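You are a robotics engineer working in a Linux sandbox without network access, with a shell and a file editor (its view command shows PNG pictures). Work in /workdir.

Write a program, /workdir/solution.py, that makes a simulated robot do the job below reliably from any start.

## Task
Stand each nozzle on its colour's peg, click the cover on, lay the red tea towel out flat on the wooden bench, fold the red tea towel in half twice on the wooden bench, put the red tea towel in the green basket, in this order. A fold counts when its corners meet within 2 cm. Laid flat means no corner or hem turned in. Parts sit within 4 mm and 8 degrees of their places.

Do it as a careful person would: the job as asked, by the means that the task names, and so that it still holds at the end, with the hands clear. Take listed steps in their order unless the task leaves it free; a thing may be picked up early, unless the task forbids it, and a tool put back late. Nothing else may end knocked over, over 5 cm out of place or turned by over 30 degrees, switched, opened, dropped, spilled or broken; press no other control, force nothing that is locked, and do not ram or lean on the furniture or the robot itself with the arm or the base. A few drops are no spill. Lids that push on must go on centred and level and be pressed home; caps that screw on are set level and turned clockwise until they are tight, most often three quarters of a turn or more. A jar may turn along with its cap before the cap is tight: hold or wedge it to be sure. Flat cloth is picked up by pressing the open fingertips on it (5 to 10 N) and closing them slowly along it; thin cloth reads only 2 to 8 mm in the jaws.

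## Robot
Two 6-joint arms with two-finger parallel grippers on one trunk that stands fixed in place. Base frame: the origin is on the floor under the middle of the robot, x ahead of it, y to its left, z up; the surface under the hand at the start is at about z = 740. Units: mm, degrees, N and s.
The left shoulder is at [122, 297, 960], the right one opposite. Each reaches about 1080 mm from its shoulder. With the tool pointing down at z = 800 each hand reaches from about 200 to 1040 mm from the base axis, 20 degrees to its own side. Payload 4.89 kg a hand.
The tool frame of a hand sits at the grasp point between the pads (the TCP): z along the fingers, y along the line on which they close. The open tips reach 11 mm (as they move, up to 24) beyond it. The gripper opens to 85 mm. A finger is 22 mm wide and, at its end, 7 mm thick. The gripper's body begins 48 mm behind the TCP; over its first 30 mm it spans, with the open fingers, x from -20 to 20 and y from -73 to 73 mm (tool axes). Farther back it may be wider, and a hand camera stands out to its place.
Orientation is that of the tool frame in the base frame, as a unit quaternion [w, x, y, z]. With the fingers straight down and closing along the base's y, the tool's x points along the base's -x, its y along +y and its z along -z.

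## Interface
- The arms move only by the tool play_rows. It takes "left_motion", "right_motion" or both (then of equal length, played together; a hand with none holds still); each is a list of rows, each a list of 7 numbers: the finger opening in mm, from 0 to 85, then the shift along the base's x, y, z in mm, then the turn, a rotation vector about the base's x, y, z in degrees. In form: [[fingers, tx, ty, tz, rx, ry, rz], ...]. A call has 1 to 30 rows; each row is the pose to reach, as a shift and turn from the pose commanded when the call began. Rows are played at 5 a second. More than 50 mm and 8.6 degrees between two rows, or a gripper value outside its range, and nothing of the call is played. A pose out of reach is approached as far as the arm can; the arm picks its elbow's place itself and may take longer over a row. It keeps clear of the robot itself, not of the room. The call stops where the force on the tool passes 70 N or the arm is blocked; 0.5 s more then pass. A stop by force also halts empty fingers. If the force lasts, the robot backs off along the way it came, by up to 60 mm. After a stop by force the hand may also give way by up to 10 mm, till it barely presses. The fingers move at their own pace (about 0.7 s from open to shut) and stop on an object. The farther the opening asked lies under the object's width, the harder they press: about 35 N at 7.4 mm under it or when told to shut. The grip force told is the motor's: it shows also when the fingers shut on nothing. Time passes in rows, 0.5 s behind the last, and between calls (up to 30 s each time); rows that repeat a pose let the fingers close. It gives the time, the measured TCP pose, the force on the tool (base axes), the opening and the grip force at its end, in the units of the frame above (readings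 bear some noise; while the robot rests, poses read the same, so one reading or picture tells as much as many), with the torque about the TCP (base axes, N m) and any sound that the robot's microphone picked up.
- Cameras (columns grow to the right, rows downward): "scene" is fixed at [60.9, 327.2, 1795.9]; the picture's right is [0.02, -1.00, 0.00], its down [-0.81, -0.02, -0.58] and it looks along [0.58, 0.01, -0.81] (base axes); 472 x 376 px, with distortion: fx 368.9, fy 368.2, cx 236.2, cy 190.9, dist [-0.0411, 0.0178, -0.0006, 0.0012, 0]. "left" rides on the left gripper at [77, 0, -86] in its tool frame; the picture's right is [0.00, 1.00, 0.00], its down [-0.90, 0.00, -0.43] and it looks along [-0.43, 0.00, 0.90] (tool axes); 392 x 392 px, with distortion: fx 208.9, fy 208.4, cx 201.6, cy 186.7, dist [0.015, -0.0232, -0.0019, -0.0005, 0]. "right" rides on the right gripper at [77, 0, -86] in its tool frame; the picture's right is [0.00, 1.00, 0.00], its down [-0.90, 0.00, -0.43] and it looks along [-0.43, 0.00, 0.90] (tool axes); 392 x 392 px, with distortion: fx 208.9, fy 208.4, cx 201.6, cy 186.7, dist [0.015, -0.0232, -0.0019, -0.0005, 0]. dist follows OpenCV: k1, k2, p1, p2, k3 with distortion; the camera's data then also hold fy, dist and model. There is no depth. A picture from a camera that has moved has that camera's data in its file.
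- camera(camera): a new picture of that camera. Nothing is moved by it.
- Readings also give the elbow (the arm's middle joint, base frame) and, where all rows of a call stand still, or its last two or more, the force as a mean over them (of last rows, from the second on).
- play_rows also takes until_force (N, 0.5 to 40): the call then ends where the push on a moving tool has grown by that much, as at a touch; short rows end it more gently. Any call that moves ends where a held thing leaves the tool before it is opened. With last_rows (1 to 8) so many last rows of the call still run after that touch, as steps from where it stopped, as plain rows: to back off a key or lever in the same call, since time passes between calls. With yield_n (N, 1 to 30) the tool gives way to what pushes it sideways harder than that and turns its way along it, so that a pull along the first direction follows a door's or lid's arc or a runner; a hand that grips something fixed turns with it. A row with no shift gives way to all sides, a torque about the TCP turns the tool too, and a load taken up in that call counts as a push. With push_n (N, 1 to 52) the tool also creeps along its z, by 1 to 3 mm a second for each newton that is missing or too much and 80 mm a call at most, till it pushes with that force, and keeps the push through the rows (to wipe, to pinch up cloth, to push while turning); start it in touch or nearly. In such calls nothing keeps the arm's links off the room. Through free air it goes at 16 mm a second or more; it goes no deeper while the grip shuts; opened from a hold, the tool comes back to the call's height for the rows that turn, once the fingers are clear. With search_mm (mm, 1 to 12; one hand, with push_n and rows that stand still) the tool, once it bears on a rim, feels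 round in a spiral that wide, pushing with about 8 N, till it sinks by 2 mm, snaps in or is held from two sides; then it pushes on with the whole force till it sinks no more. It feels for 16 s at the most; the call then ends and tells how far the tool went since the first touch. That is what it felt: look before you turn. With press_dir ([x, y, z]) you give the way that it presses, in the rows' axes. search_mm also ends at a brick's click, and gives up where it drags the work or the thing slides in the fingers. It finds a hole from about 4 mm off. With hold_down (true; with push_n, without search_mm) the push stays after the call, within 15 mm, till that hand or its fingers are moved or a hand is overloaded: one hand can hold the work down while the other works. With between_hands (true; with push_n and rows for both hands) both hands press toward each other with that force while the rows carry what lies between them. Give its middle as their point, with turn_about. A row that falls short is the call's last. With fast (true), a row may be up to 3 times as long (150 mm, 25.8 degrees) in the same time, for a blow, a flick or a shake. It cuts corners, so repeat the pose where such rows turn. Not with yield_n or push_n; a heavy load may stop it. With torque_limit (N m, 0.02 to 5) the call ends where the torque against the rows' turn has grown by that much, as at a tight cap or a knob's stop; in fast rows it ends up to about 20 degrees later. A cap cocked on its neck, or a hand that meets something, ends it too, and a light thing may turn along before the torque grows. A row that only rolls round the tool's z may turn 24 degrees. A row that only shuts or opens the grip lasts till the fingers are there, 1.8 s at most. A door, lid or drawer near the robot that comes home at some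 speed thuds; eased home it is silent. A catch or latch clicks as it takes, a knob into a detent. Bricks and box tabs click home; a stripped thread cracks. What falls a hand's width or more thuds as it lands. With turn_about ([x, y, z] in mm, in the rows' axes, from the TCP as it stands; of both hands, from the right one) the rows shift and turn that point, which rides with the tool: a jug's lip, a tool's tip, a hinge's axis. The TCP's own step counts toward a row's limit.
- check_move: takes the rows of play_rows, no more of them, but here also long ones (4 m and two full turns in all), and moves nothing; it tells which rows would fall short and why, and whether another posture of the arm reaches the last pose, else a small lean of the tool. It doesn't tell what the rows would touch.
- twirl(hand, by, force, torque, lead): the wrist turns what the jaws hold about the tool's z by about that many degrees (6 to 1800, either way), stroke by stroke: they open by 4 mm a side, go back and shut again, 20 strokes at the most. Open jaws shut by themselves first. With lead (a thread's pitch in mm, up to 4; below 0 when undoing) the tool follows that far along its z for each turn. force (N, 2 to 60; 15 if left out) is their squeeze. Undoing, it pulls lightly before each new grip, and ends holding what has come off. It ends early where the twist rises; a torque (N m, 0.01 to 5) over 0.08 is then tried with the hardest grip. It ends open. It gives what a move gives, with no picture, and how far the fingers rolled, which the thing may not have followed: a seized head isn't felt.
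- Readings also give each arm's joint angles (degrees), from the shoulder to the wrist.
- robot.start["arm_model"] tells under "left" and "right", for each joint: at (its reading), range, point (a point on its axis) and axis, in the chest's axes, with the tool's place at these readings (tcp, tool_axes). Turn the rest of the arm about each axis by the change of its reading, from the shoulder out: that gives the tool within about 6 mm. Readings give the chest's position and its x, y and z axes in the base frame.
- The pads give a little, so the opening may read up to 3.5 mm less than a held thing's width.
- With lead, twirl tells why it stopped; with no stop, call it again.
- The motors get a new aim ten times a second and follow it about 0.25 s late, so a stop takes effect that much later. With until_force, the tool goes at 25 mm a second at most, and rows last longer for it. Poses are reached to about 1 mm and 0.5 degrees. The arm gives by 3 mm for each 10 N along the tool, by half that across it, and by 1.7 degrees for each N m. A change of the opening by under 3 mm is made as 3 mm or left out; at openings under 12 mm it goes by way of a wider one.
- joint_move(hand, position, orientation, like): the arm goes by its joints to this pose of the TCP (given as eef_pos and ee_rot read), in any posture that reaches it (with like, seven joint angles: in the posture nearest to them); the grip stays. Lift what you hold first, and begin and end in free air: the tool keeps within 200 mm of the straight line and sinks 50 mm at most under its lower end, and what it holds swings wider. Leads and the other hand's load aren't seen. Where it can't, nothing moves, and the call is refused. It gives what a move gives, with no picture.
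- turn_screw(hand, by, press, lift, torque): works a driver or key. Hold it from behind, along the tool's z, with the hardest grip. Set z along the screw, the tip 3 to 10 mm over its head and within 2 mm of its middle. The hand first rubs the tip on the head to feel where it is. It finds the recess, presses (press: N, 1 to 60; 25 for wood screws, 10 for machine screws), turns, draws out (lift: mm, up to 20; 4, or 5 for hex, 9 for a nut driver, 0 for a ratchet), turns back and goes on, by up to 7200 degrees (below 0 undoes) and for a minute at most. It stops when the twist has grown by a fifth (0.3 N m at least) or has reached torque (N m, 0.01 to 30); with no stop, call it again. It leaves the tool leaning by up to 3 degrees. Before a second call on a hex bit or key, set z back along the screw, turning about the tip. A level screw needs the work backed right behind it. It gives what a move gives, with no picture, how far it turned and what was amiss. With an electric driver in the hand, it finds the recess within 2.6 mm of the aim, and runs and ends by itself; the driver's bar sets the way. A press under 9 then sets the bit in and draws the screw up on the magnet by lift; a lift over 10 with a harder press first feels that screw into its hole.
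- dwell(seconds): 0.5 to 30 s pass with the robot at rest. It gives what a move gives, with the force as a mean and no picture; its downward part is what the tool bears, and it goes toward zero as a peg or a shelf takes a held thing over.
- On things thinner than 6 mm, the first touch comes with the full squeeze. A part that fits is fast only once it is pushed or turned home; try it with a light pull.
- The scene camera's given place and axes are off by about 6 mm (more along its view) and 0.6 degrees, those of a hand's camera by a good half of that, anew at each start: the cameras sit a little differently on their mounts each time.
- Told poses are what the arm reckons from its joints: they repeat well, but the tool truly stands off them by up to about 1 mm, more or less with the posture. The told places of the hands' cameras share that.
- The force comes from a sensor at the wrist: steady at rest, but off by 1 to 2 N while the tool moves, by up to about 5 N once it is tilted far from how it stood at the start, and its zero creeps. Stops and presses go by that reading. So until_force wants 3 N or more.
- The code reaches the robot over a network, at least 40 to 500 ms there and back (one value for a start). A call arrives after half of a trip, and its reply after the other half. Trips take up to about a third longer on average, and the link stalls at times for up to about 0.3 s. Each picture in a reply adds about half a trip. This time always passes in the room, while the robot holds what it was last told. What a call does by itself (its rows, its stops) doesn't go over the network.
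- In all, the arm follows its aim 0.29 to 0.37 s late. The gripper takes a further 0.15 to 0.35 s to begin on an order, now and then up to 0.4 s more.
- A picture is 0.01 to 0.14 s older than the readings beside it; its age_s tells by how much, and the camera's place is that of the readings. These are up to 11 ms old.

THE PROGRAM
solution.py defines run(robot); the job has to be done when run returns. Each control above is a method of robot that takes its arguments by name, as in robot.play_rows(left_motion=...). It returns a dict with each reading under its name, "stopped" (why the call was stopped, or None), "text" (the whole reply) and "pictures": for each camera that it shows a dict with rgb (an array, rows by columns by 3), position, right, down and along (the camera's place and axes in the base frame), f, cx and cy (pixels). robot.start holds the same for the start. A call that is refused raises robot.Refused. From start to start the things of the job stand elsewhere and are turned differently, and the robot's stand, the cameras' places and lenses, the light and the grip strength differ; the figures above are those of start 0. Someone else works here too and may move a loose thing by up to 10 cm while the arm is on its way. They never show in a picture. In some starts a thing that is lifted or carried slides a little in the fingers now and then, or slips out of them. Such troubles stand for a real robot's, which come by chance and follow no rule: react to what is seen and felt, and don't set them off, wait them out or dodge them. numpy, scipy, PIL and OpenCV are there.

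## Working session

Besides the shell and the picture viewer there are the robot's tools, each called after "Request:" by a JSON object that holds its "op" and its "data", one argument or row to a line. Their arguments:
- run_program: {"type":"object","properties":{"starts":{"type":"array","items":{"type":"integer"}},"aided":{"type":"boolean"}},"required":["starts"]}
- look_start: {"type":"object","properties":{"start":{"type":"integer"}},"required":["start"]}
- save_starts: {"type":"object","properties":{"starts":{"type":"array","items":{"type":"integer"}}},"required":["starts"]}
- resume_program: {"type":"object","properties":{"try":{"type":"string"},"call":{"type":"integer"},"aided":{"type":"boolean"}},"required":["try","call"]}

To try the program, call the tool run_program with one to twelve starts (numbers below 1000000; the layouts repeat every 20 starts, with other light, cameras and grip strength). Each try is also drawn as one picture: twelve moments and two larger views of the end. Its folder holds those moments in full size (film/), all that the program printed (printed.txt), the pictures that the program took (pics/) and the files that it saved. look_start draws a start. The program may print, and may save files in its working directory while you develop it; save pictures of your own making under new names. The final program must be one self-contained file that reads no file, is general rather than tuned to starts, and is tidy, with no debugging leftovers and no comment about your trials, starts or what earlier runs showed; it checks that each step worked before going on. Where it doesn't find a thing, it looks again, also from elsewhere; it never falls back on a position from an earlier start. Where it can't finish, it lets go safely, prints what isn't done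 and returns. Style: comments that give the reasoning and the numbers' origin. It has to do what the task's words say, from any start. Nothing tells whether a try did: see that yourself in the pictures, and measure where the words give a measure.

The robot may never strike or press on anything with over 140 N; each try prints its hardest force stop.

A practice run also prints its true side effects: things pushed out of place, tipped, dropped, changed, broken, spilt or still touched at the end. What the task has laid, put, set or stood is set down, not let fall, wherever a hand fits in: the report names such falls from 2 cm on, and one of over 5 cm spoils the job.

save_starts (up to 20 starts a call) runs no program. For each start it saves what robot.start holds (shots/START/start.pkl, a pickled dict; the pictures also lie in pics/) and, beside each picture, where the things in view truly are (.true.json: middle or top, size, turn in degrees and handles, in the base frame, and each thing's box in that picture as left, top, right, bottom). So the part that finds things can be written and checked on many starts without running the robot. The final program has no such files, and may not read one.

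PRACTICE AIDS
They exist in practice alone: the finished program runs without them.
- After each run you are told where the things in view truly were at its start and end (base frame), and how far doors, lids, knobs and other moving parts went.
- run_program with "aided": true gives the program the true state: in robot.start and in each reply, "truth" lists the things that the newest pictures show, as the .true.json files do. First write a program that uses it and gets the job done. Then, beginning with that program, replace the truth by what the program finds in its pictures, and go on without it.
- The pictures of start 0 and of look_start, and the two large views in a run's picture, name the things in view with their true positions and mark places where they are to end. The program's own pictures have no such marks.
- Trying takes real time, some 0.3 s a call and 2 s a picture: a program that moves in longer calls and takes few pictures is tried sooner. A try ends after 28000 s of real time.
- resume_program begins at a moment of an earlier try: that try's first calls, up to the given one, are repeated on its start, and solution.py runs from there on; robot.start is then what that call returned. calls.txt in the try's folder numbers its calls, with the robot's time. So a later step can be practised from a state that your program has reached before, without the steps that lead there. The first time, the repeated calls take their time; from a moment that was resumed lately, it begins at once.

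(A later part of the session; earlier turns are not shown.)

```bash
cd /workdir; ls; ls src dev; wc -l src/*.py; cat src/p0_head.py
```

```text
__pycache__
dev
old
pics
runs
shots
solution.py
src
start0
tmp
dev:
base.py
calls.py
cam.py
e1.py
e2.py
e3.py
e4.py
e5.py
e6.py
e7.py
e8.py
f0.py
f1.py
f10.py
f2.py
f3.py
f4.py
f5.py
f6.py
f7.py
f8.py
f9.py
from.py
ft.sh
g1.py
g2.py
grid.py
hook.py
kin.py
last.sh
layouts.py
lib.py
mk.sh
mkf.sh
mont.py
old_p3.py
old_p4.py
q.py
r1.py
r2.py
rows.py
rs.py
show.py
sum.py
t1.py
t2.py
tv.py
zoom.py

src:
p0_head.py
p1_case.py
p2_see.py
p3_towel.py
p4_fold.py
  229 src/p0_head.py
  405 src/p1_case.py
  205 src/p2_see.py
  277 src/p3_towel.py
  124 src/p4_fold.py
 1240 total
"""Stand six nozzles on their pegs, click the cover on, spread a tea towel, fold it twice, put it in its basket.

Units are mm, degrees and N in the robot's base frame.  The left hand does all the work, as the right one does not
reach the free part of the bench.  Every place comes from the left hand's camera; the constants below are sizes of
the robot and of the parts.
"""
import itertools

import cv2
import numpy as np
from scipy import ndimage
from scipy.optimize import least_squares
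from scipy.spatial.transform import Rotation

BENCH = 740.0            # height of the work top, from the robot's description
SHOULDER = 960.0         # height of the shoulders
CAMERA_AHEAD = 77.0      # the hand camera stands this far out along the tool's x
UP = np.array([0.0, 0.0, 1.0])


class Failed(Exception):
    """A step of the job could not be done."""


# ---------------------------------------------------------------------------------------------------- geometry

def unit(vector):
    vector = np.asarray(vector, float)
    return vector / max(np.linalg.norm(vector), 1e-9)


def distance(p, q):
    return np.linalg.norm(np.asarray(p, float) - q, axis=-1)


def heading(vector):
    return float(np.degrees(np.arctan2(vector[1], vector[0])))


def direction(degrees):
    return np.stack([np.cos(np.radians(degrees)), np.sin(np.radians(degrees))], axis=-1)


def left_of(vector):
    return np.array([-vector[1], vector[0]])


def wrap(degrees, period=360.0):
    return (degrees + period / 2) % period - period / 2


def at(xy, z):
    """Points of the plane lifted to the height z."""
    xy = np.asarray(xy, float)
    return np.concatenate([xy, np.full(xy.shape[:-1] + (1,), float(z))], axis=-1)


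def circle(xy, z, radius, count=36):
    return at(np.asarray(xy) + radius * direction(np.arange(count) * 360 / count), z)


def turned(axis, degrees):
    return Rotation.from_rotvec(unit(axis) * degrees, degrees=True).as_matrix()


def downward(yaw, lean=0.0):
    """Fingers down, closing across the heading `yaw`, with the camera behind; `lean` tips them along it."""
    return turned(UP, yaw) @ turned([0, 1, 0], -lean) @ np.diag([-1.0, 1.0, -1.0])


def sideways(yaw, pitch, skew=0.0, roll=0.0):
    """A hand whose jaws lie in the plane of a cloth that runs away along `yaw` and `pitch` degrees downward.

    `skew` turns the fingers to the left within that plane.  The camera is on the right, or with a roll of -180
    on the left.
    """
    across = at(direction(yaw + 90), 0)
    return turned(across, pitch) @ turned(UP, skew) @ turned(across, -90) @ downward(yaw + 90) @ turned(UP, roll)


def tip_reach(gap):
    """How far the fingertips lie beyond the TCP: they swing on 57 mm links, from 11 mm open to 24 mm shut."""
    return np.sqrt(57.0 ** 2 - (gap / 2 - 6) ** 2) - 33.0


# --------------------------------------------------------------------------------------------------------- arm

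class Arm:
    """One arm, moved by absolute poses."""

    def __init__(self, robot, hand):
        self.robot, self.hand = robot, hand
        self.axis = np.array(robot.start["arm_model"][hand]["point"][0][:2])
        self.mount = np.zeros(6)      # shift and turn of the camera off its told place, in its own axes
        self.asked_gap = 85.0
        self._read(robot.start)

    def _read(self, reply):
        self.reply = reply
        self.position = np.array(reply[self.hand + "_eef_pos"], float)
        w, x, y, z = reply[self.hand + "_ee_rot"]
        self.axes = Rotation.from_quat([x, y, z, w]).as_matrix()
        self.force = np.array(reply[self.hand + "_force"], float)
        self.gap = reply[self.hand + "_finger_gap"]
        # Rows count from the commanded pose, which under load lies beyond the measured one by the arm's give:
        # 0.3 mm/N along the tool and half that across.  Readings under 2.5 N may be the sensor's drift.
        self.commanded = self.position.copy()
        if np.linalg.norm(self.force) > 2.5:
            self.commanded -= self.axes @ (self.axes.T @ self.force * [0.15, 0.15, 0.3])

    def play(self, poses, **options):
        """Play (gap, position, axes) rows.  Returns why the call was stopped, or None."""
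        for first in range(0, len(poses), 30):
            part = poses[first:first + 30]
            rows = [[float(gap), *map(float, position - self.commanded),
                     *map(float, Rotation.from_matrix(axes @ self.axes.T).as_rotvec(degrees=True))]
                    for gap, position, axes in part]
            self._read(self.robot.play_rows(**{self.hand + "_motion": rows}, **options))
            self.asked_gap = part[-1][0]
            if self.reply["stopped"]:
                return self.reply["stopped"]
        return None

    def move(self, *waypoints, gap=None, step=45.0, rest=1, **options):
        """Go through (position, axes) waypoints on straight lines; axes of None keep the orientation."""
        gap = self.asked_gap if gap is None else gap
        position, axes, poses = self.commanded, self.axes, []
        for goal, goal_axes in waypoints:
            goal, goal_axes = np.asarray(goal, float), axes if goal_axes is None else goal_axes
            turn = Rotation.from_matrix(goal_axes @ axes.T).as_rotvec(degrees=True)
            # A row may take 50 mm and 8.6 degrees.
            count = max(1, int(np.ceil(max(distance(goal, position) / step, np.linalg.norm(turn) / 7.5))))
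            poses += [(gap, position + (goal - position) * share,
                       Rotation.from_rotvec(turn * share, degrees=True).as_matrix() @ axes)
                      for share in np.arange(1, count + 1) / count]
            position, axes = goal, goal_axes
        return self.play(poses + [(gap, position, axes)] * rest, **options)

    def go(self, *waypoints, **options):
        """Move through free air.  Returns False if what the hand held has slipped out, which ends the move."""
        stopped = self.move(*waypoints, **options)
        if stopped and "left the tool" not in stopped:
            raise Failed(f"the arm was stopped on its way ({stopped})")
        return not stopped

    def travel(self, goal, axes, height, gap=None):
        """Rise to `height`, cross over and come down on the goal."""
        start, goal = self.commanded, np.asarray(goal, float)
        route = [(at(start[:2], height), None)] if start[2] < height - 3 else []
        # The wrist cannot turn through the heading that points back at the arm's base, so a long turn is split.
        before = wrap(heading(self.axes[:, 1]) - 90 - self.outward(start))
        after = wrap(heading(axes[:, 1]) - 90 - self.outward(goal))
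        over = at(goal[:2], max(height, goal[2]))
        if abs(after - before) > 140:
            middle = (at(start[:2], max(height, start[2])) + over) / 2
            route.append((middle, downward(self.outward(middle) + (before + after) / 2)))
        route.append((over, axes))
        if goal[2] < height - 0.5:
            route.append((goal, axes))
        if not self.go(*route, gap=gap):
            self.go(*route[-2:], gap=gap)

    def grip(self, gap):
        """Set the fingers and return the opening they come to."""
        self.play([(gap, self.commanded, self.axes)] * 3)
        return self.gap

    def outward(self, xy):
        """Heading of the arm's plane when the hand is at xy; the wrist stands 133 mm to the side of that plane."""
        offset = np.asarray(xy)[:2] - self.axis
        return heading(offset) + np.degrees(np.arcsin(min(133 / np.linalg.norm(offset), 1)))

    def reaches(self, position, axes):
        """Whether the pose can be reached with the elbow still a little bent; the lengths are the arm model's."""
        wrist = position - 242 * axes[:, 2] - at(self.axis, SHOULDER)
        ahead = at(direction(self.outward(wrist[:2] + self.axis)), 0)
        forearm_end = wrist - 100 * unit(np.cross(axes[:, 2], np.cross(UP, ahead)))
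        return np.hypot(forearm_end @ ahead, forearm_end[2]) < 810

    def easy_yaw(self, xy, yaw):
        """Of the two headings that close the fingers on the same line, the one nearer the wrist's middle."""
        return self.outward(xy) + wrap(yaw - self.outward(xy), 180)

    def look(self):
        return View(self.robot.camera(camera=self.hand)["pictures"][self.hand], self.mount)

    def look_down_on(self, xy, z, yaw=None, gap=None, height=860.0):
        """Take a picture with the camera straight above xy and the TCP at the height z."""
        yaw = self.outward(xy) if yaw is None else yaw
        self.travel(at(xy + CAMERA_AHEAD * direction(yaw), z), downward(yaw), min(height, z), gap)
        return self.look()


# ------------------------------------------------------------------------------------------------------ camera

class View:
    """A picture of a hand camera, with the camera's place corrected by `mount`."""

    def __init__(self, picture, mount):
        self.picture, self.rgb = picture, picture["rgb"]
        told = np.array([picture["right"], picture["down"], picture["along"]], float)
        self.axes = Rotation.from_rotvec(mount[3:], degrees=True).as_matrix() @ told
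        self.position = np.array(picture["position"], float) + mount[:3] @ told
        self.lens = np.array([[picture["f"], 0, picture["cx"]], [0, picture["fy"], picture["cy"]], [0, 0, 1]])
        self.distortion = np.array(picture["dist"], float)

    def pixels(self, points):
        local = (np.asarray(points, float) - self.position) @ self.axes.T
        depth = np.maximum(local[..., 2], 1.0)
        x, y = local[..., 0] / depth, local[..., 1] / depth
        k1, k2, p1, p2, k3 = self.distortion
        r2 = np.minimum(x * x + y * y, 2.2)    # beyond the picture's corners the polynomial would fold back
        radial = 1 + r2 * (k1 + r2 * (k2 + r2 * k3))
        u = x * radial + 2 * p1 * x * y + p2 * (r2 + 2 * x * x)
        v = y * radial + 2 * p2 * x * y + p1 * (r2 + 2 * y * y)
        return np.stack([u, v], axis=-1) * self.lens.diagonal()[:2] + self.lens[:2, 2]

    def on_plane(self, pixel, z):
        x, y = cv2.undistortPoints(np.array([[pixel]], float), self.lens, self.distortion).ravel()
        ray = np.array([x, y, 1.0]) @ self.axes
        return (self.position + ray * (z - self.position[2]) / min(ray[2], -0.05))[:2]

    def sample(self, image, points):
        """Values of an image of this view at a grid of points in the room."""
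        where = self.pixels(points).astype(np.float32)
        return cv2.remap(image, where[..., 0], where[..., 1], cv2.INTER_LINEAR)

    def hsv(self):
        return cv2.cvtColor(cv2.GaussianBlur(self.rgb.astype(np.float32) / 255, (0, 0), 0.8), cv2.COLOR_RGB2HSV)
```

```bash
cd /workdir; cat src/p3_towel.py src/p4_fold.py
```

```text
# ----------------------------------------------------------------------------------------- handling the towel

OVERHANG = 19.0       # a hem this far over the bench's edge only sags; from 28 mm on it hangs down
PINCH_GAP = 40.0
TIP_ROOM = 2.0        # kept between the fingertips and the edge
LEVEL = 15.0          # pitch of a hand that takes a hem from the front
CLOTH_GAP = 0.8       # empty jaws read 0, one layer from 1.2 mm
TRAY_ROOM = 30.0      # kept free between towel and tray, since the first fold pushes the towel that far


class Bench:
    """The arm at work on the free stretch of bench between the tray and the basket.  Places are in the zone's axes."""

    def __init__(self, arm, case):
        self.arm = arm
        self.zone = self.find_edge(case.centre)
        self.case = self.zone.to_local(case.centre)

    # Looking

    def find_edge(self, case):
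        """Find the towel, and from it the bench's edge and the tray's side.  Returns axes with their origin there."""
        arm = self.arm
        for place in sorted(search_places(arm), key=lambda xy: -distance(xy, arm.axis)):
            try:
                towel = Towel(self.plan_from(Zone.seen_from(place, arm.outward(place))))
                centre = towel.zone.to_base(towel.centre)
                place = centre - 110 * direction(arm.outward(centre))
                plan = self.plan_from(Zone.seen_from(place, arm.outward(place)))
                point, inward = front_edge(plan, centre, case, arm.axis)
                zone = Zone(point, inward)
                zone = Zone(zone.to_base([zone.to_local(case)[0] + 235, 0]), inward)
                plan = self.plan_from(zone)
                zone = Zone(*refine_edge(plan, zone.origin, inward))
                return Zone(zone.origin, zone.inward, tray_side(plan, plan.zone.to_local(case)))
            except Failed:
                continue
        raise Failed("the towel and the bench's edge were not found")

    def plan_from(self, zone):
        view = self.arm.look_down_on(zone.to_base(zone.LOOKOUT), OVERVIEW, zone.along, gap=85, height=OVERVIEW)
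        return Plan(view, zone)

    def towel(self):
        view = self.arm.look_down_on(self.zone.to_base(Zone.LOOKOUT), OVERVIEW, self.zone.along, 85, CLEAR + 60)
        return Towel(Plan(view, self.zone))

    def basket(self):
        """The basket lies beyond the arm's reach with the fingers down, so the camera is tipped toward it."""
        for stand in ([50, 210], [90, 130], [20, 290]):
            self.arm.travel(at(self.zone.to_base(stand), OVERVIEW), downward(self.zone.along, 22), CLEAR + 60, gap=85)
            try:
                return Basket(self.arm.look(), self.zone)
            except Failed:
                continue
        raise Failed("the basket was not found")

    def make_room(self):
        """Push the basket aside if need be, and centre the axes on the towel's place.  Returns the push to be undone."""
        basket = self.basket()
        middle = self.zone.tray + TRAY_ROOM + WIDTH / 2
        push = middle + WIDTH / 2 + 4 - basket.near
        trace("room", self.zone.tray, basket.near, push)
        if push > 3:
            self.shift_basket(basket, push)
        self.zone = Zone(self.zone.to_base([middle, 0]), self.zone.inward, self.zone.tray - middle)
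        self.case -= [middle, 0]
        return push if push > 3 else 0

    def shift_basket(self, basket, by):
        """Slide the basket along the edge with the fingertips pressed on its floor."""
        spot = basket.centre - 55 * basket.crosswise - 30 * basket.lengthwise
        self.slide(spot, spot + [by, 0], basket.crosswise, force=10, height=14)
        return self.basket()

    # Working from above

    def upright(self, spots, facing, either=True):
        """Heading and lean for a hand that faces this way of the zone (or the opposite) and reaches all the spots."""
        arm, places = self.arm, self.zone.to_base(spots)
        farthest = places[np.argmax(distance(places, arm.axis))]
        yaw, outward = arm.easy_yaw(farthest, heading(facing @ self.zone.axes)), arm.outward(farthest)
        # The arm reaches 900 mm with the fingers down, and some 100 mm more with them leaning outward.
        lean = np.interp(distance(farthest, arm.axis), [880, 925, 970, 1010], [0, 12, 24, 35])
        if lean:
            # Both tips touch only if the hand leans along its own heading, which must then be near the arm's.
            off = np.clip(yaw - outward, lean - 60, 60 - lean)
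            return outward + off, min(lean / np.cos(np.radians(off)), 38)
        # The camera hangs barely higher than the cover's knob.
        cameras = places - CAMERA_AHEAD * direction(yaw)
        if distance(self.zone.to_local(cameras), self.case).min() < 60:
            yaw = outward + np.clip(wrap(yaw + 180 - outward), -150, 150)
        return yaw, 0.0

    def touching(self, spot, height, axes, gap=0.0):
        """The pose in which the lowest edge of the fingertips (22 mm wide) is this high over the spot."""
        tips = at(self.zone.to_base(spot), BENCH + height + 11 * abs(axes[2, 0]))
        return tips - tip_reach(gap) * axes[:, 2], axes

    def slide(self, spot, goal, facing, turn=0.0, gap=85.0, force=4, height=7):
        """Press the fingertips on a spot and slide it to the goal; the cloth holds to them and slips on the wood.

        `turn` counts from the zone's first axis toward its second.
        """
        arm, spot, goal = self.arm, np.asarray(spot, float), np.asarray(goal, float)
        yaw, lean = self.upright([spot, goal], facing)
        if abs(turn) > 90:
            yaw = arm.outward(self.zone.to_base(spot)) + wrap(yaw - turn / 2 - arm.outward(self.zone.to_base(spot)), 180) + turn / 2
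        arm.travel(*self.touching(spot, height, downward(yaw, lean), gap), CLEAR + 20, gap)
        count = int(np.clip(max(distance(spot, goal) / 10, abs(turn) / 7) + 1, 2, 26))
        shares = [0] * 3 + list(np.linspace(0, 1, count + 1))
        rows = [(gap, *self.touching(spot + (goal - spot) * share, height, downward(yaw - turn * share, lean), gap))
                for share in shares]
        arm.play(rows, push_n=force, press_dir=[0, 0, -1])
        trace("slide", spot, goal, turn, lean, arm.reply["stopped"], arm.force, arm.position - rows[-1][1])
        arm.go((arm.commanded + 45 * UP, None), rest=0)

    def spot_toward(self, towel, way, gap, facing):
        """The spot farthest along `way` at which both fingertips land on the towel, on the bench and off the case."""
        spots = self.zone.points(towel.plan.cloth)[::3]
        tips = spots[:, None] + np.outer([-1, 1], left_of(facing)) * (gap / 2 + 4)
        good = (towel.inside(tips).min(axis=1) > 6) & (towel.inside(spots) > 11) & (tips[..., 1].min(axis=1) > 12)
        good &= (distance(spots, self.case) > 115) & (distance(self.zone.to_base(spots), self.arm.axis) < 1010)
        if not good.any():
            raise Failed("the towel lies out of reach")
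        return spots[good][np.argmax(spots[good] @ way)]

    def pull(self, spot, goal, facing, lift=15):
        """Pinch the cloth up at a spot and draw it low over the bench to the goal.  Returns whether it came along."""
        arm = self.arm
        axes = downward(*self.upright([spot], facing))
        arm.travel(*self.touching(spot, 8, axes, PINCH_GAP), CLEAR + 20, PINCH_GAP)
        gaps = [PINCH_GAP] * 4 + list(np.arange(PINCH_GAP - 7, 4, -7)) + [0] * 3
        arm.play([(gap, arm.commanded, axes) for gap in gaps], push_n=7, press_dir=[0, 0, -1])
        arm.go(self.touching(spot, lift, axes), rest=0)
        held = arm.gap > CLOTH_GAP
        if held:
            axes = downward(*self.upright([goal], direction(self.zone.along - (heading(axes[:, 1]) - 90))))
            held = arm.go(self.touching(goal, lift, axes), self.touching(goal, 5, axes), step=25, rest=0)
        trace("pull", spot, goal, held, arm.gap)
        here, axes = arm.commanded, arm.axes
        arm.play([(PINCH_GAP - 8, here + rise * UP, axes) for rise in (0, 0, 0, 0, 15, 40, 80)])
        return held

    def draw_side(self, start, goal):
        """Slide the side that runs anticlockwise from one corner to the next onto a new place, leading the rest."""
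        def spot(ends):
            return ends.mean(axis=0) + 45 * left_of(unit(ends[1] - ends[0]))
        turn = wrap(heading(goal[1] - goal[0]) - heading(start[1] - start[0]))
        self.slide(spot(start), spot(goal), left_of(unit(start[1] - start[0])), np.clip(turn, -30, 30))

    def draw_in(self, towel, middle):
        """Bring a towel wholly onto the bench, led by its rear hem, since cloth cannot be pushed far."""
        for _ in range(3):
            if towel.corners[:2, 1].min() > 0:
                break
            half = distance(*towel.corners[2:]) / 2
            rear = towel.corners[2:, 1].mean() - towel.corners[:2, 1].min() + 22
            self.draw_side(towel.corners[2:], np.array([[middle + half, rear], [middle - half, rear]]))
            towel = self.towel()
        return towel

    def overhang(self, towel, middle, overhang=OVERHANG):
        """Slide the towel until its front hem stands out evenly over the edge, with its middle at this place.

        Returns the towel and its front corners.  These sag and seem too short, so they are told from the rear ones.
        """
        towel = self.draw_in(towel, middle)
        front, half = towel.corners[:2], distance(*towel.corners[:2]) / 2
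        sides = distance(front, towel.corners[:1:-1])
        goal = np.array([[middle - half, -overhang], [middle + half, -overhang]])
        for _ in range(3):
            # The first 3 mm of a slide only take up slack.
            self.draw_side(front, goal - [0, 3])
            towel = self.towel()
            front = np.column_stack([towel.corners[:2, 0], towel.corners[:1:-1, 1] - sides])
            if front[:, 1].max() < 5 - overhang:
                break
        trace("front", front.ravel(), sides)
        return towel, front

    # Working from the front

    def tips(self, spot, height, pitch, yaw=0.0, skew=0.0, roll=0.0):
        """The pose with the shut fingertips this high over a spot, pointing inward and `pitch` degrees down."""
        axes = sideways(self.zone.inward + yaw, pitch, skew, roll)
        return at(self.zone.to_base(spot), BENCH + height) - tip_reach(0) * axes[:, 2], axes

    def way_to_front(self, along, roll=0.0):
        """From above to a level hand in front of the bench; the wrist rolls on the way."""
        return [self.tips((along, -60), 200, 90), self.tips((along, -60), 140, 55, roll=roll / 2),
                self.tips((along, -70), 60, LEVEL, roll=roll)]

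    def take_hem(self, along, skew=0.0, roll=0.0):
        """Take the overhanging hem by its faces, with the fingertips just off the edge.

        Returns where the tips are.  If they shut on nothing the hand goes back up and None is returned.
        """
        arm, spot = self.arm, np.array([along, -TIP_ROOM - 11 * abs(np.sin(np.radians(skew)))])
        arm.go(*self.way_to_front(along, roll), gap=60, rest=0)
        arm.go(*[self.tips(spot - [0, back], 0, LEVEL, 0, skew, roll) for back in (65, 0)], step=20)
        arm.play([(gap, arm.commanded, arm.axes) for gap in (45, 30, 20, 10, 0, 0, 0)])
        trace("hem", along, arm.gap, arm.force)
        if arm.gap > CLOTH_GAP:
            return spot
        self.let_go(40, roll)
        return None

    def let_go(self, gap=14.0, roll=0.0):
        """Open a little, draw the fingers straight back off the hem and return to the upright hand."""
        arm = self.arm
        arm.grip(gap)
        back = arm.commanded - 50 * unit(arm.axes[:, 2] * [1, 1, 0]) + 3 * UP
        arm.go((back, None), step=15, rest=0)
        arm.go(*self.way_to_front(self.zone.to_local(back)[0], roll)[::-1], rest=0)


# ----------------------------------------------------------------------------------------------- laying it flat

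FLAT = [0, LENGTH / 2 + 12] + CORNERS * [WIDTH / 2, LENGTH / 2]      # where the corners are to lie


def worst_corner(towel):
    """How far a corner lies from that of the whole rectangle."""
    whole = towel.centre + CORNERS * [WIDTH / 2, LENGTH / 2] @ np.array([towel.crosswise, towel.lengthwise])
    return distance(towel.corners, whole).max()


def is_flat(towel):
    return towel.share > 0.975 and worst_corner(towel) < 13 and towel.corners[:, 1].min() > -3


def spread(bench, towel, overhangs):
    """Pull each corner outward.  The front ones go over the edge, where what is tucked under falls open."""
    for index, signs in enumerate(CORNERS):
        goal = FLAT[index] - 19 * signs - [0, overhangs[index] + 31 if index < 2 else 32]
        way = unit(signs)
        if index < 2:
            # A pinch can miss, so it is tried with the fingers closing along the diagonal and along each hem.
            for facing in (way, np.array([0.0, 1.0]), np.array([1.0, 0.0])):
                held = bench.pull(bench.spot_toward(towel, way, PINCH_GAP, facing), goal, facing)
                towel = bench.towel()
                if held:
                    break
        else:
            bench.slide(bench.spot_toward(towel, way, 0, way), goal, direction(60), gap=0, force=5)
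            towel = bench.towel()
    return towel


def smooth(bench, towel):
    """Draw out the side that lags most behind its place.  Sliding frees the wrinkles that friction holds."""
    sides = [[index, (index + 1) % 4] for index in range(4)]
    lags = [(towel.corners[side] - FLAT[side]).mean(axis=0) @ left_of(unit(FLAT[side[1]] - FLAT[side[0]]))
            for side in sides]
    side = sides[np.argmax(lags)]
    trace("lags", np.array(lags))
    bench.draw_side(towel.corners[side], FLAT[side] - 6 * left_of(unit(FLAT[side[1]] - FLAT[side[0]])))
    return bench.towel()


def lay_flat(bench):
    """Pull the corners out and smooth the towel, until the whole rectangle shows."""
    towel = bench.towel()
    for attempt in range(5):
        if attempt or towel.share < 0.9:
            towel = spread(bench, towel, (70, 70) if attempt else (25, 65))
        for count in range(7):
            if is_flat(towel):
                return towel
            # Sliding does not bring out a corner that is turned in; another round over the edge does.
            if towel.share < 0.7 or count > 1 and worst_corner(towel) > 24:
                break
            towel = smooth(bench, towel)
    raise Failed("the towel could not be laid flat")


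# ------------------------------------------------------------------------------------------------------ folding
#
# One hand cannot hold a whole hem straight, but it can hold half of one.  So the front hem is doubled first; hung from
# there the towel falls into its first fold, and the same hold then carries that end over for the second.

HOLD = 52.0       # a doubled hem is held this far from its corners: farther and they splay, nearer and the crease flops
STRIP, PACK = np.array([WIDTH / 2, LENGTH]), np.array([WIDTH / 2, LENGTH / 2])


def half_circle(start, goal, height, shares):
    """Spots and heights along an arch; shares run from 0 to 1."""
    cos, sin = direction(180 * shares).T
    return zip(start + np.outer((1 - cos) / 2, goal - start), height * sin, shares)


def hanging_tilt(size):
    """Cloth held off its middle hangs with its centre under the fingers, turned by this angle."""
    return heading([size[1] / 2 - OVERHANG, size[0] / 2 - HOLD])


def turn_corner_over(bench, front):
    """Take the far front corner and turn it over, like a page, onto the near one."""
    start = bench.take_hem(front[1, 0] - 20, roll=-180)
    if start is None:
        return False
    # The turn drags the near corner 15 mm ahead of it and 10 mm outward.
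    goal = start + front[0] - front[1] + [2 * 20, 0] + P.get('shift', [-12, -12])
    arch = half_circle(start, goal, 0.85 * distance(start, goal) / 2, np.linspace(0, 1, 13)[1:])
    held = bench.arm.go(*[bench.tips(spot, height + 14 * share, LEVEL, roll=-180 * (1 - share))
                          for spot, height, share in arch], step=25)
    bench.let_go(16)
    return held


def doubled_hem(bench):
    """Draw the half-turned towel in until its hem no longer hangs.  Returns the place to hold and the towel's direction.

    The front corners droop, so they are told from the near side and the rear hem, which still lie flat.
    """
    for _ in range(3):
        towel = bench.towel()
        foot, inward = towel.side(-1, 90, 370)
        across, reach = (towel.outline - foot) @ -left_of(inward), (towel.outline - foot) @ inward
        rear = foot + inward * (np.median(reach[(abs(across - 40) < 25) & (reach > 300)]) - 1.5)
        hold = rear - LENGTH * inward - HOLD * left_of(inward)
        trace("cone", rear, inward * 57.3, hold, across[reach < 40].min())
        if hold[1] > -OVERHANG - 2:
            break
        spot = rear - 70 * inward - 60 * left_of(inward)
        bench.slide(spot, spot + inward * (5 - OVERHANG - hold[1]), -left_of(inward), gap=50)
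    return hold, inward


def hang_and_draw_in(bench, start, skew, end):
    """Let the towel hang from the doubled hem, then draw it in over the edge, which sweeps both layers straight."""
    tips, lane, tilt = bench.tips, end[0], hanging_tilt(STRIP)
    lift = [tips(start + [0, 8], 30, 35, 0, skew), tips(start + [0, 33], 100, 90)]
    lift += [tips((lane, inward), height, 90, 0, -tilt) for inward, height in [(60, 280), (40, LENGTH + 24), (-50, LENGTH + 24)]]
    draw = [tips((lane, inward), 40, 90, 0, -tilt) for inward in (-50, 20)]
    draw += [tips((lane, inward), height, 90, tilt) for inward, height in [(100, 30), (end[1] - 30, 30), (end[1], 12)]]
    return bench.arm.go(*lift, step=25, rest=3) and bench.arm.go(*draw, step=20, rest=5)


def carry_over(bench, start, depth):
    """Carry the strip's held end in an arch onto its free end, which the camera measures from the top."""
    arm, tilt = bench.arm, hanging_tilt(STRIP)
    goal = start - (LENGTH - 2 * depth) * direction(90 - tilt)
    rise = half_circle(start, goal, 170, np.linspace(0, 0.5, 7)[1:])
    held = arm.go(*[bench.tips(spot, 12 + height, 90, tilt) for spot, height, _ in rise], step=25, rest=2)
    strip = Towel(Plan(arm.look(), bench.zone))
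    foot, inward = strip.side(-1, 45, 150)
    lying = strip.outline[strip.outline[:, 1] < 100]
    across, reach = (lying - foot) @ -left_of(inward), (lying - foot) @ inward
    width, end = np.median(across[across > 100]), np.median(reach[(abs(across - HOLD) < 25) & (reach < 80)])
    trace("free end", foot, inward * 57.3, width, end)
    # The bend behind the fingers gives up 14 mm when it is let go.
    goal = foot + inward * (end + depth + P.get('db', 14)) - left_of(inward) * (width / 2 - 70 + HOLD + P.get('da', 0))
    fall = half_circle(start, goal, 170, np.linspace(0.5, 1, 7)[1:])
    held &= arm.go(*[bench.tips(spot, 17 + height, np.interp(share, [0.5, 0.9], [90, 25]), 90 - heading(inward))
                     for spot, height, share in fall], step=25, rest=2)
    bench.let_go(12)
    return held


def fold_twice(bench, towel):
    towel, front = bench.overhang(towel, 0)
    turn_corner_over(bench, front)
    hold, inward = doubled_hem(bench)
    skew = 90 - heading(inward)
    start = bench.take_hem(hold[0] - hold[1] * inward[0], skew)
    depth = start[1] - hold[1]
    end = np.array([bench.zone.tray + 125, LENGTH - depth + 5])
    hang_and_draw_in(bench, start, skew, end)
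    carry_over(bench, end, depth)
    return bench.towel()


# ------------------------------------------------------------------------------------------------------- basket

def into_basket(bench, front, basket):
    """Take the folded towel by its open end and lay it along the basket, far end first."""
    arm, tilt = bench.arm, hanging_tilt(PACK)
    # Turned 6 degrees and set 10 mm toward the robot it still lies on the floor, and asks less of the arm's reach.
    lengthwise = direction(heading(basket.lengthwise) - P.get('yaw', 4))
    centre, yaw = basket.centre - 8 * basket.crosswise, 90 - heading(lengthwise) + tilt

    def route(skew):
        return [bench.tips(centre + ahead * direction(90 - yaw), height, pitch, yaw, skew - tilt) for ahead, height, pitch in
                [(90, 290, 30), (105, 245, 30), (90, 205, 30), (50, 165, 30), (-65, 60, 50), (-88, 30, 55)]]

    skew = next((skew for skew in range(0, 30, 5) if all(arm.reaches(*pose) for pose in route(skew))), 30)
    start = bench.take_hem(front[0, 0] + HOLD, skew)
    lift = [bench.tips(start + [0, inward], height, pitch, tilt, skew - tilt)
            for inward, height, pitch in [(15, 55, 45), (120, 210, 50), (160, 290, 45)]]
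    held = arm.go(*lift, *route(skew)[:2], step=25, rest=5)
    scene_shot(bench.zone, "over", basket.centre)
    held = held and arm.go(*route(skew)[2:], step=15)
    trace("laid", skew, held, arm.gap, arm.force, arm.position - route(skew)[-1][0], arm.reply["left_joint angles"])
    scene_shot(bench.zone, "down", basket.centre)
    arm.grip(16)
    back = arm.commanded - 45 * arm.axes[:, 2]
    arm.go((back, None), (back + 120 * UP, None), step=15, rest=0)
```

```bash
cd /workdir; cat src/p2_see.py; cat dev/hook.py dev/t2.py dev/mk.sh dev/ft.sh
```

```text
# ------------------------------------------------------------------------------------ seeing bench and towel

# Sizes measured in pictures: the flat towel, and the rim of the basket with its height.
WIDTH, LENGTH = 292.0, 431.0
BASKET_SIZE, BASKET_HEIGHT = np.array([241.0, 308.0]), 38.0
CLOTH = BENCH + 2.0
OVERVIEW = BENCH + 365.0       # from here the camera sees 130 mm behind it, 400 mm to each side and far ahead

# The corners of a rectangle in the zone's axes: front near, front far, rear far, rear near.
CORNERS = np.array([(-1.0, -1.0), (1.0, -1.0), (1.0, 1.0), (-1.0, 1.0)])


def disc(radius):
    return cv2.getStructuringElement(cv2.MORPH_ELLIPSE, (2 * radius + 1, 2 * radius + 1))


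def opened(mask, radius):
    return cv2.morphologyEx(mask.astype(np.uint8), cv2.MORPH_OPEN, disc(radius)) > 0


def closed(mask, radius):
    return cv2.morphologyEx(mask.astype(np.uint8), cv2.MORPH_CLOSE, disc(radius)) > 0


def grown(mask, radius):
    return cv2.dilate(mask.astype(np.uint8), disc(radius)) > 0


def largest_patch(mask):
    labels, count = ndimage.label(mask)
    return ndimage.binary_fill_holes(labels == 1 + np.argmax(np.bincount(labels.ravel())[1:])) if count else mask


class Zone:
    """Axes on the bench.  The first runs along the front edge, away from the robot; the second leads inward."""

    FIRST, SHAPE = np.array([-330, -120]), (900, 720)      # the part that plans show, at 1 mm a pixel
    LOOKOUT = np.array([-90.0, 215.0])                     # where the camera stands to see all of the flat towel

    def __init__(self, origin, inward, tray=-300.0):
        self.origin, self.inward, self.along = np.asarray(origin, float), inward, inward + 90
        self.tray = tray                                   # how far along the edge the tray reaches
        self.axes = direction(np.array([self.along, self.inward]))
        self.grid = self.to_base(self.FIRST + np.moveaxis(np.indices(self.SHAPE), 0, -1))

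    @classmethod
    def seen_from(cls, xy, yaw):
        """Stand-in axes for a camera at xy with this heading, while the bench's edge is not known."""
        return cls(xy - cls.LOOKOUT @ direction(np.array([yaw, yaw - 90])), yaw - 90)

    def to_base(self, local):
        return self.origin + np.asarray(local, float) @ self.axes

    def to_local(self, xy):
        return (np.asarray(xy, float)[..., :2] - self.origin) @ self.axes.T

    def points(self, mask):
        return np.argwhere(mask) + self.FIRST.astype(float)

    def pick(self, image, local, order=1):
        """Values of a plan's image at points of the zone."""
        where = np.moveaxis(np.atleast_2d(local) - self.FIRST, -1, 0)
        return ndimage.map_coordinates(image, where, order=order).reshape(np.shape(local)[:-1])


class Plan:
    """A view redrawn from above and sorted by colour ratios, which shade does not change.

    Against the wood, log(red / green) is 0.7 higher on the towel's checks and 0.5 lower on the basket, and
    log(green / blue) is some 0.2 lower all over the towel and on the floor.
    """

    def __init__(self, view, zone, z=CLOTH):
        self.view, self.zone = view, zone
        self.rgb = view.sample(view.rgb, at(zone.grid, z))
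        self.seen = ~grown(~self.rgb.any(axis=2), 4)
        self.light = np.log(cv2.GaussianBlur(self.rgb.astype(np.float32), (0, 0), 1.3) + 6)
        red, yellow = self.light[..., 0] - self.light[..., 1], self.light[..., 1] - self.light[..., 2]
        red -= np.median(red[self.seen])
        self.yellow = yellow - np.percentile(yellow[self.seen & (np.abs(red) < 0.15)], 75)
        # Bench and floor, without what is coloured and without the black fingers.
        green = self.light[..., 1]
        self.plain = self.seen & ~grown((np.abs(red) > 0.25) | (green < np.median(green[self.seen]) - 0.7), 8)
        self.green = largest_patch(opened(self.seen & (red < -0.3), 3))
        # The pink stripes count only next to the checks, and a blurred edge only up to half its height.
        pink = red - self.yellow
        checks = largest_patch(closed(opened(self.seen & (pink > 0.5) & (red > 0.2), 1), 11))
        stripes = (red > 0.07) & (pink > 0.26) & (pink > 0.5 * cv2.dilate(pink, disc(3))) & grown(checks, 18)
        self.cloth = largest_patch(closed(checks | opened(stripes, 1), 9))


def box_round(points):
    """Centre, lengthwise direction (leading inward), length and width of the least rectangle round points."""
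    centre, (first, second), angle = cv2.minAreaRect(np.asarray(points, np.float32))
    lengthwise = direction(angle if first > second else angle + 90)
    return np.array(centre), lengthwise * (1 if lengthwise[1] > 0 else -1), max(first, second), min(first, second)


class Towel:
    """The towel's outline in the zone's axes."""

    def __init__(self, plan):
        self.plan, self.zone = plan, plan.zone
        self.share = plan.cloth.sum() / (WIDTH * LENGTH)
        if self.share < 0.08:
            raise Failed("the towel was not found")
        self.depth = cv2.distanceTransform(plan.cloth.astype(np.uint8), cv2.DIST_L2, 5)
        self.outline = self.zone.points(plan.cloth & (self.depth < 1.5))
        self.centre, self.lengthwise, self.length, self.width = box_round(self.outline)
        self.crosswise = -left_of(self.lengthwise)
        self.corners = np.array([self.corner(signs) for signs in CORNERS])

    def inside(self, local):
        """How far points lie inside the outline."""
        return self.zone.pick(self.depth, local, order=0)

    def tip(self, way):
        return self.outline[np.argmax(self.outline @ way)]

    def side(self, sign, start, stop):
        """A line through the near (-1) or far (1) side of the outline between two distances from the edge.

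        Returns the point at which it meets the edge, and its direction, leading inward.
        """
        rows = [row for row in np.arange(int(start), stop, 3) if (self.outline[:, 1] == row).any()]
        if len(rows) < 8:
            raise Failed("the towel does not lie as expected")
        slope, offset = np.polyfit(rows, [sign * (sign * self.outline[self.outline[:, 1] == row, 0]).max() for row in rows], 1)
        return np.array([offset, 0.0]), unit([slope, 1])

    def corner(self, signs):
        """The outermost point toward a corner of the box, without the mask's rounding and the picture's blur."""
        ways = signs[:, None] * np.array([self.crosswise, self.lengthwise])
        reach = self.outline @ ways.T
        near = distance(reach, reach[np.argmax(reach.sum(axis=1))]) < 12
        return (reach[near].max(axis=0) - [0.5, 2]) @ ways


def front_edge(plan, around, case, robot):
    """A point on the bench's edge near `around` and the heading into the bench, both in the base frame.

    Of the lines that part the case from the robot, it is the one across which the wood's yellow drops most.
    """
    cells = plan.zone.grid[::4, ::4]
    near = plan.plain[::4, ::4] & (distance(cells, around) < 330)
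    cells, yellow = cells[near] - around, np.clip(plan.yellow[::4, ::4][near], -0.3, 0.05)
    best, index = (0.0, 0.0, 0.0), np.arange(8, 83)
    offsets = 4.0 * index - 328
    for inward in np.arange(0, 360, 1.5):
        rows = ((cells @ direction(inward) + 332) / 4).astype(int)
        sums, counts = np.cumsum(np.bincount(rows, yellow, 167)), np.cumsum(np.bincount(rows, minlength=167))
        inner, outer, far = [(sums[high] - sums[low]) / (counts[high] - counts[low] + 30) for low, high in
                             [(index, index + 3), (index - 3, index), (np.maximum(index - 20, 0), index)]]
        parts = ((robot - around) @ direction(inward) < offsets - 80) & (offsets < (case - around) @ direction(inward) - 80)
        contrast = (inner - np.maximum(outer, far)) * parts
        best = max(best, (contrast.max(), offsets[np.argmax(contrast)], inward))
    contrast, offset, inward = best
    trace("edge", contrast, offset, inward)
    if contrast < 0.04:
        raise Failed("the bench's edge was not found")
    return refine_edge(plan, around + offset * direction(inward), inward)


def refine_edge(plan, point, inward):
    """Fit a rough edge to the steepest rise of the wood's yellow, station by station."""
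    stations, steps = np.arange(-200.0, 201, 5), np.arange(-14.0, 14.1, 0.5)
    for _ in range(2):
        across, along = direction(inward), direction(inward + 90)
        places = plan.zone.to_local(point + steps[None, :, None] * across + stations[:, None, None] * along)
        rise = ndimage.gaussian_filter(plan.zone.pick(plan.yellow, places), (1, 3), order=(0, 1))
        free = plan.zone.pick(plan.plain.astype(float), places).min(axis=1) > 0.5
        good = free & (rise.max(axis=1) > 0.004)
        if good.sum() < 20:
            raise Failed("the bench's edge was not found")
        found = steps[rise.argmax(axis=1)][good]
        shift, slope = least_squares(lambda line: line[0] + line[1] * stations[good] - found, [0, 0], loss="cauchy").x
        point, inward = point + shift * across, inward - np.degrees(np.arctan(slope))
    return point, inward


def tray_side(plan, case):
    """How far along the edge the tray reaches.  The wood's grain runs that way, so only the rim draws a line."""
    places = np.stack(np.meshgrid(np.arange(case[0], case[0] + 190), case[1] + np.arange(-200.0, 40, 2)), axis=-1)
    slope = np.abs(ndimage.gaussian_filter1d(plan.zone.pick(plan.light[..., 1], places), 1.5, axis=1, order=1))
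    free = plan.zone.pick((plan.seen & ~grown(plan.cloth | ~plan.seen, 12)).astype(float), places) > 0.5
    lines = np.flatnonzero(((slope > 0.025) & free).sum(axis=0) > 0.6 * len(places))
    return case[0] + max(lines[-1] if len(lines) else 0, CASE_RADIUS + 10)


class Basket:
    """The basket's rim in the zone's axes, from a view that looks at it along the front edge."""

    def __init__(self, view, zone):
        green = Plan(view, zone, BENCH + BASKET_HEIGHT).green
        if green.sum() < 0.8 * BASKET_SIZE.prod():
            raise Failed("the basket was not found")
        centre, self.lengthwise, length, width = box_round(zone.points(green))
        self.crosswise = -left_of(self.lengthwise)
        self.size = width, length
        # The outside of the near wall widens the green patch, so the far side is the one to go by.
        self.centre = centre + self.crosswise * (width - BASKET_SIZE[0]) / 2
        # Its corners are rounded to 25 mm.
        self.near = self.centre[0] - 25 - (BASKET_SIZE / 2 - 25) @ np.abs([self.crosswise[0], self.lengthwise[0]])


np.set_printoptions(precision=1, suppress=True, linewidth=200)
import os, sys, pickle
_ARM = []; _N = [0]; _T = {}; _B = {}
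def trace(*a):
    def f(x):
        return ('%.2f' % x) if isinstance(x, float) else x
    print('[%.0f]' % (_ARM[0].reply['clock'] if _ARM else 0), *map(f, a), file=open('trace.txt', 'a'))
def start_no():
    return int(os.getcwd().split('start')[-1])
_init = Arm.__init__
def _init2(self, robot, hand):
    _init(self, robot, hand)
    if hand == 'left': _ARM[:] = [self]
Arm.__init__ = _init2
def _look2(self):
    rep = self.robot.camera(camera=self.hand)
    _T.clear(); _T.update({t['name']: t for t in rep.get('truth') or []}); _B.update(_T)
    return View(rep['pictures'][self.hand], self.mount)
Arm.look = _look2
def _dump(view, z, o, tag):
    cv2.imwrite('v%02d.jpg' % _N[0], o)
    pickle.dump(dict(picture=view.picture, mount=_ARM[0].mount, zone=(z.origin, z.inward, z.tray), truth=dict(_T), tag=tag), open('v%02d.pkl' % _N[0], 'wb'))
    _N[0] += 1
_tinit = Towel.__init__
def _tinit2(t, plan):
    _tinit(t, plan); z = plan.zone; tag = sys._getframe(2).f_code.co_name[:9]
    o = plan.rgb[:, :, ::-1].copy(); o[plan.cloth & (t.depth < 1.5)] = (0, 255, 0)
    px = lambda q: (int(q[1] - z.FIRST[1]), int(q[0] - z.FIRST[0]))
    txt = '%s %.2f' % (tag, t.share); w = _T.get('red tea towel')
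    if w:
        c = z.to_local(w['own_corners'])
        for i, q in enumerate(c):
            cv2.circle(o, px(q), 4, (255, 0, 0), -1); cv2.putText(o, str(i), px(q + [-6, 4]), 0, 0.9, (255, 0, 0), 2)
        txt += ' T%.2f z%d' % (w['lies_open'], w['top_z'] - 740)
        trace('TOWEL', _N[0], tag, c.round().astype(int).tolist(), [int(q[2] - 740) for q in w['own_corners']], w['lies_open'], int(w['top_z'] - 740), 'seen %.3f %.0f %.0f' % (t.share, t.length, t.width), t.corners.round().astype(int).tolist())
    else:
        trace('TOWEL', _N[0], tag, 'seen %.3f %.0f %.0f' % (t.share, t.length, t.width), t.corners.round().astype(int).tolist())
    o = o[80:620, 20:660].copy(); cv2.putText(o, txt, (28, 525), 0, 1.1, (0, 255, 255), 2)
    _dump(plan.view, z, o, tag)
Towel.__init__ = _tinit2
_binit = Basket.__init__
def _binit2(b, view, z):
    pickle.dump(dict(picture=view.picture, mount=_ARM[0].mount, zone=(z.origin, z.inward, z.tray), truth=dict(_T)), open('b%03d.pkl' % _ARM[0].reply['clock'], 'wb'))
    _binit(b, view, z); w = _T.get('towel basket'); be = _B.get('wooden bench')
    trace('BASKET', b.centre, np.array(b.size), w and b.centre - z.to_local(w['top']), w and wrap(heading(b.lengthwise @ z.axes) - w['yaw'] - 90, 180), 'zone', be and (z.origin - be['top'][:2]) @ direction(np.array([45., -45.])).T, wrap(z.inward), z.tray)
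Basket.__init__ = _binit2
def snap(tag, rgb=None):
    "a hand picture into the v series"
    v = _ARM[0].look(); o = cv2.resize(v.rgb[30:361, :, ::-1], (640, 540), interpolation=cv2.INTER_CUBIC)
    cv2.putText(o, tag, (28, 525), 0, 1.1, (0, 255, 255), 2); cv2.imwrite('v%02d.jpg' % _N[0], o)
    pickle.dump(dict(picture=v.picture, mount=_ARM[0].mount, truth=dict(_T), tag=tag), open('v%02d.pkl' % _N[0], 'wb')); _N[0] += 1
    return v
def scene_shot(zone, tag, local=(0, 200)):
    rep = _ARM[0].robot.camera(camera='scene'); p = rep['pictures']['scene']; T = {t['name']: t for t in rep.get('truth') or []}
    w = T.get('red tea towel')
    if w: trace('SCENE', tag, np.c_[zone.to_local(w['own_corners']), np.array(w['own_corners'])[:, 2] - 740].round().astype(int).tolist())
    v = View(p, np.zeros(6)); u, w = v.pixels(at(zone.to_base(local), 780)).astype(int)
    o = cv2.resize(p['rgb'][max(w - 72, 0):w + 72, max(u - 85, 0):u + 85, ::-1], (640, 540), interpolation=cv2.INTER_CUBIC)
    cv2.putText(o, tag, (28, 525), 0, 1.1, (0, 255, 255), 2)
    cv2.imwrite('v%02d.jpg' % _N[0], o); _N[0] += 1
P = {}
def spread_now(z, tag, origin=0):
    w = _T.get('red tea towel')
    if not w: return
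    c = np.array(w['own_corners'])
    trace('SPREAD', tag, '%.0f %.0f' % (distance(c[:, None, :2], c[:, :2]).max(), distance(c[:, None], c).max()), np.c_[z.to_local(c) - origin, c[:, 2] - 740].round().astype(int).tolist(), w['lies_open'], int(w['top_z'] - 740))
_move = Arm.move
def _move2(self, *w, **k):
    st = _move(self, *w, **k); goal = np.asarray(w[-1][0], float)
    if not k.get('until_force') and not k.get('push_n') and k.get('rest', 1) and (st or distance(self.position, goal) > 8):
        trace('SHORT', sys._getframe(2).f_code.co_name, st, self.position - goal, self.reply[self.hand + '_joint angles'], self.reply['text'][-200:].replace('\n', ' '))
    return st
Arm.move = _move2
def finish(bench, towel, pushed=0):
    spread_now(bench.zone, 'folded'); trace('pack', towel.length, towel.width)
    if towel.length > 260 or towel.width > 190: return
    if pushed: bench.shift_basket(bench.basket(), -pushed)
    basket = bench.basket()
    towel, front = bench.overhang(bench.towel(), -50, OVERHANG + 3); spread_now(bench.zone, 'slid')
    into_basket(bench, front, basket)
    basket = bench.basket(); snap('end'); spread_now(bench.zone, 'END', basket.centre)

def run(robot):
    arm = Arm(robot, "left")
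    park(Arm(robot, "right"))
    case = find_case(arm); calibrate(arm, case); case = find_case(arm, case.centre)
    bench = Bench(arm, case)
    pushed = bench.make_room()
    towel = lay_flat(bench)
    finish(bench, fold_twice(bench, towel), pushed)
cd /workdir; cat src/p*.py dev/hook.py ${1:+dev/$1.py} > solution.py; python3 -m py_compile solution.py
# usage: ft.sh run : the folding part of each trace, tersely
for d in $(ls -d /workdir/runs/$1_start* | sort -t t -k3 -n); do echo "== ${d##*/}"; grep -E "TOWEL|hem|cone|front|free|laid|SPREAD|SHORT|SCENE" $d/trace.txt | awk '/ front /&&!f{f=1;print p} {p=$0} f' | sed -e 's/seen.*//' -e 's/^\[[0-9]*\] //' -e 's/, /,/g' -e 's/  */ /g' | grep -vE "${2:-^$}" | cut -c1-${3:-150}; done
```

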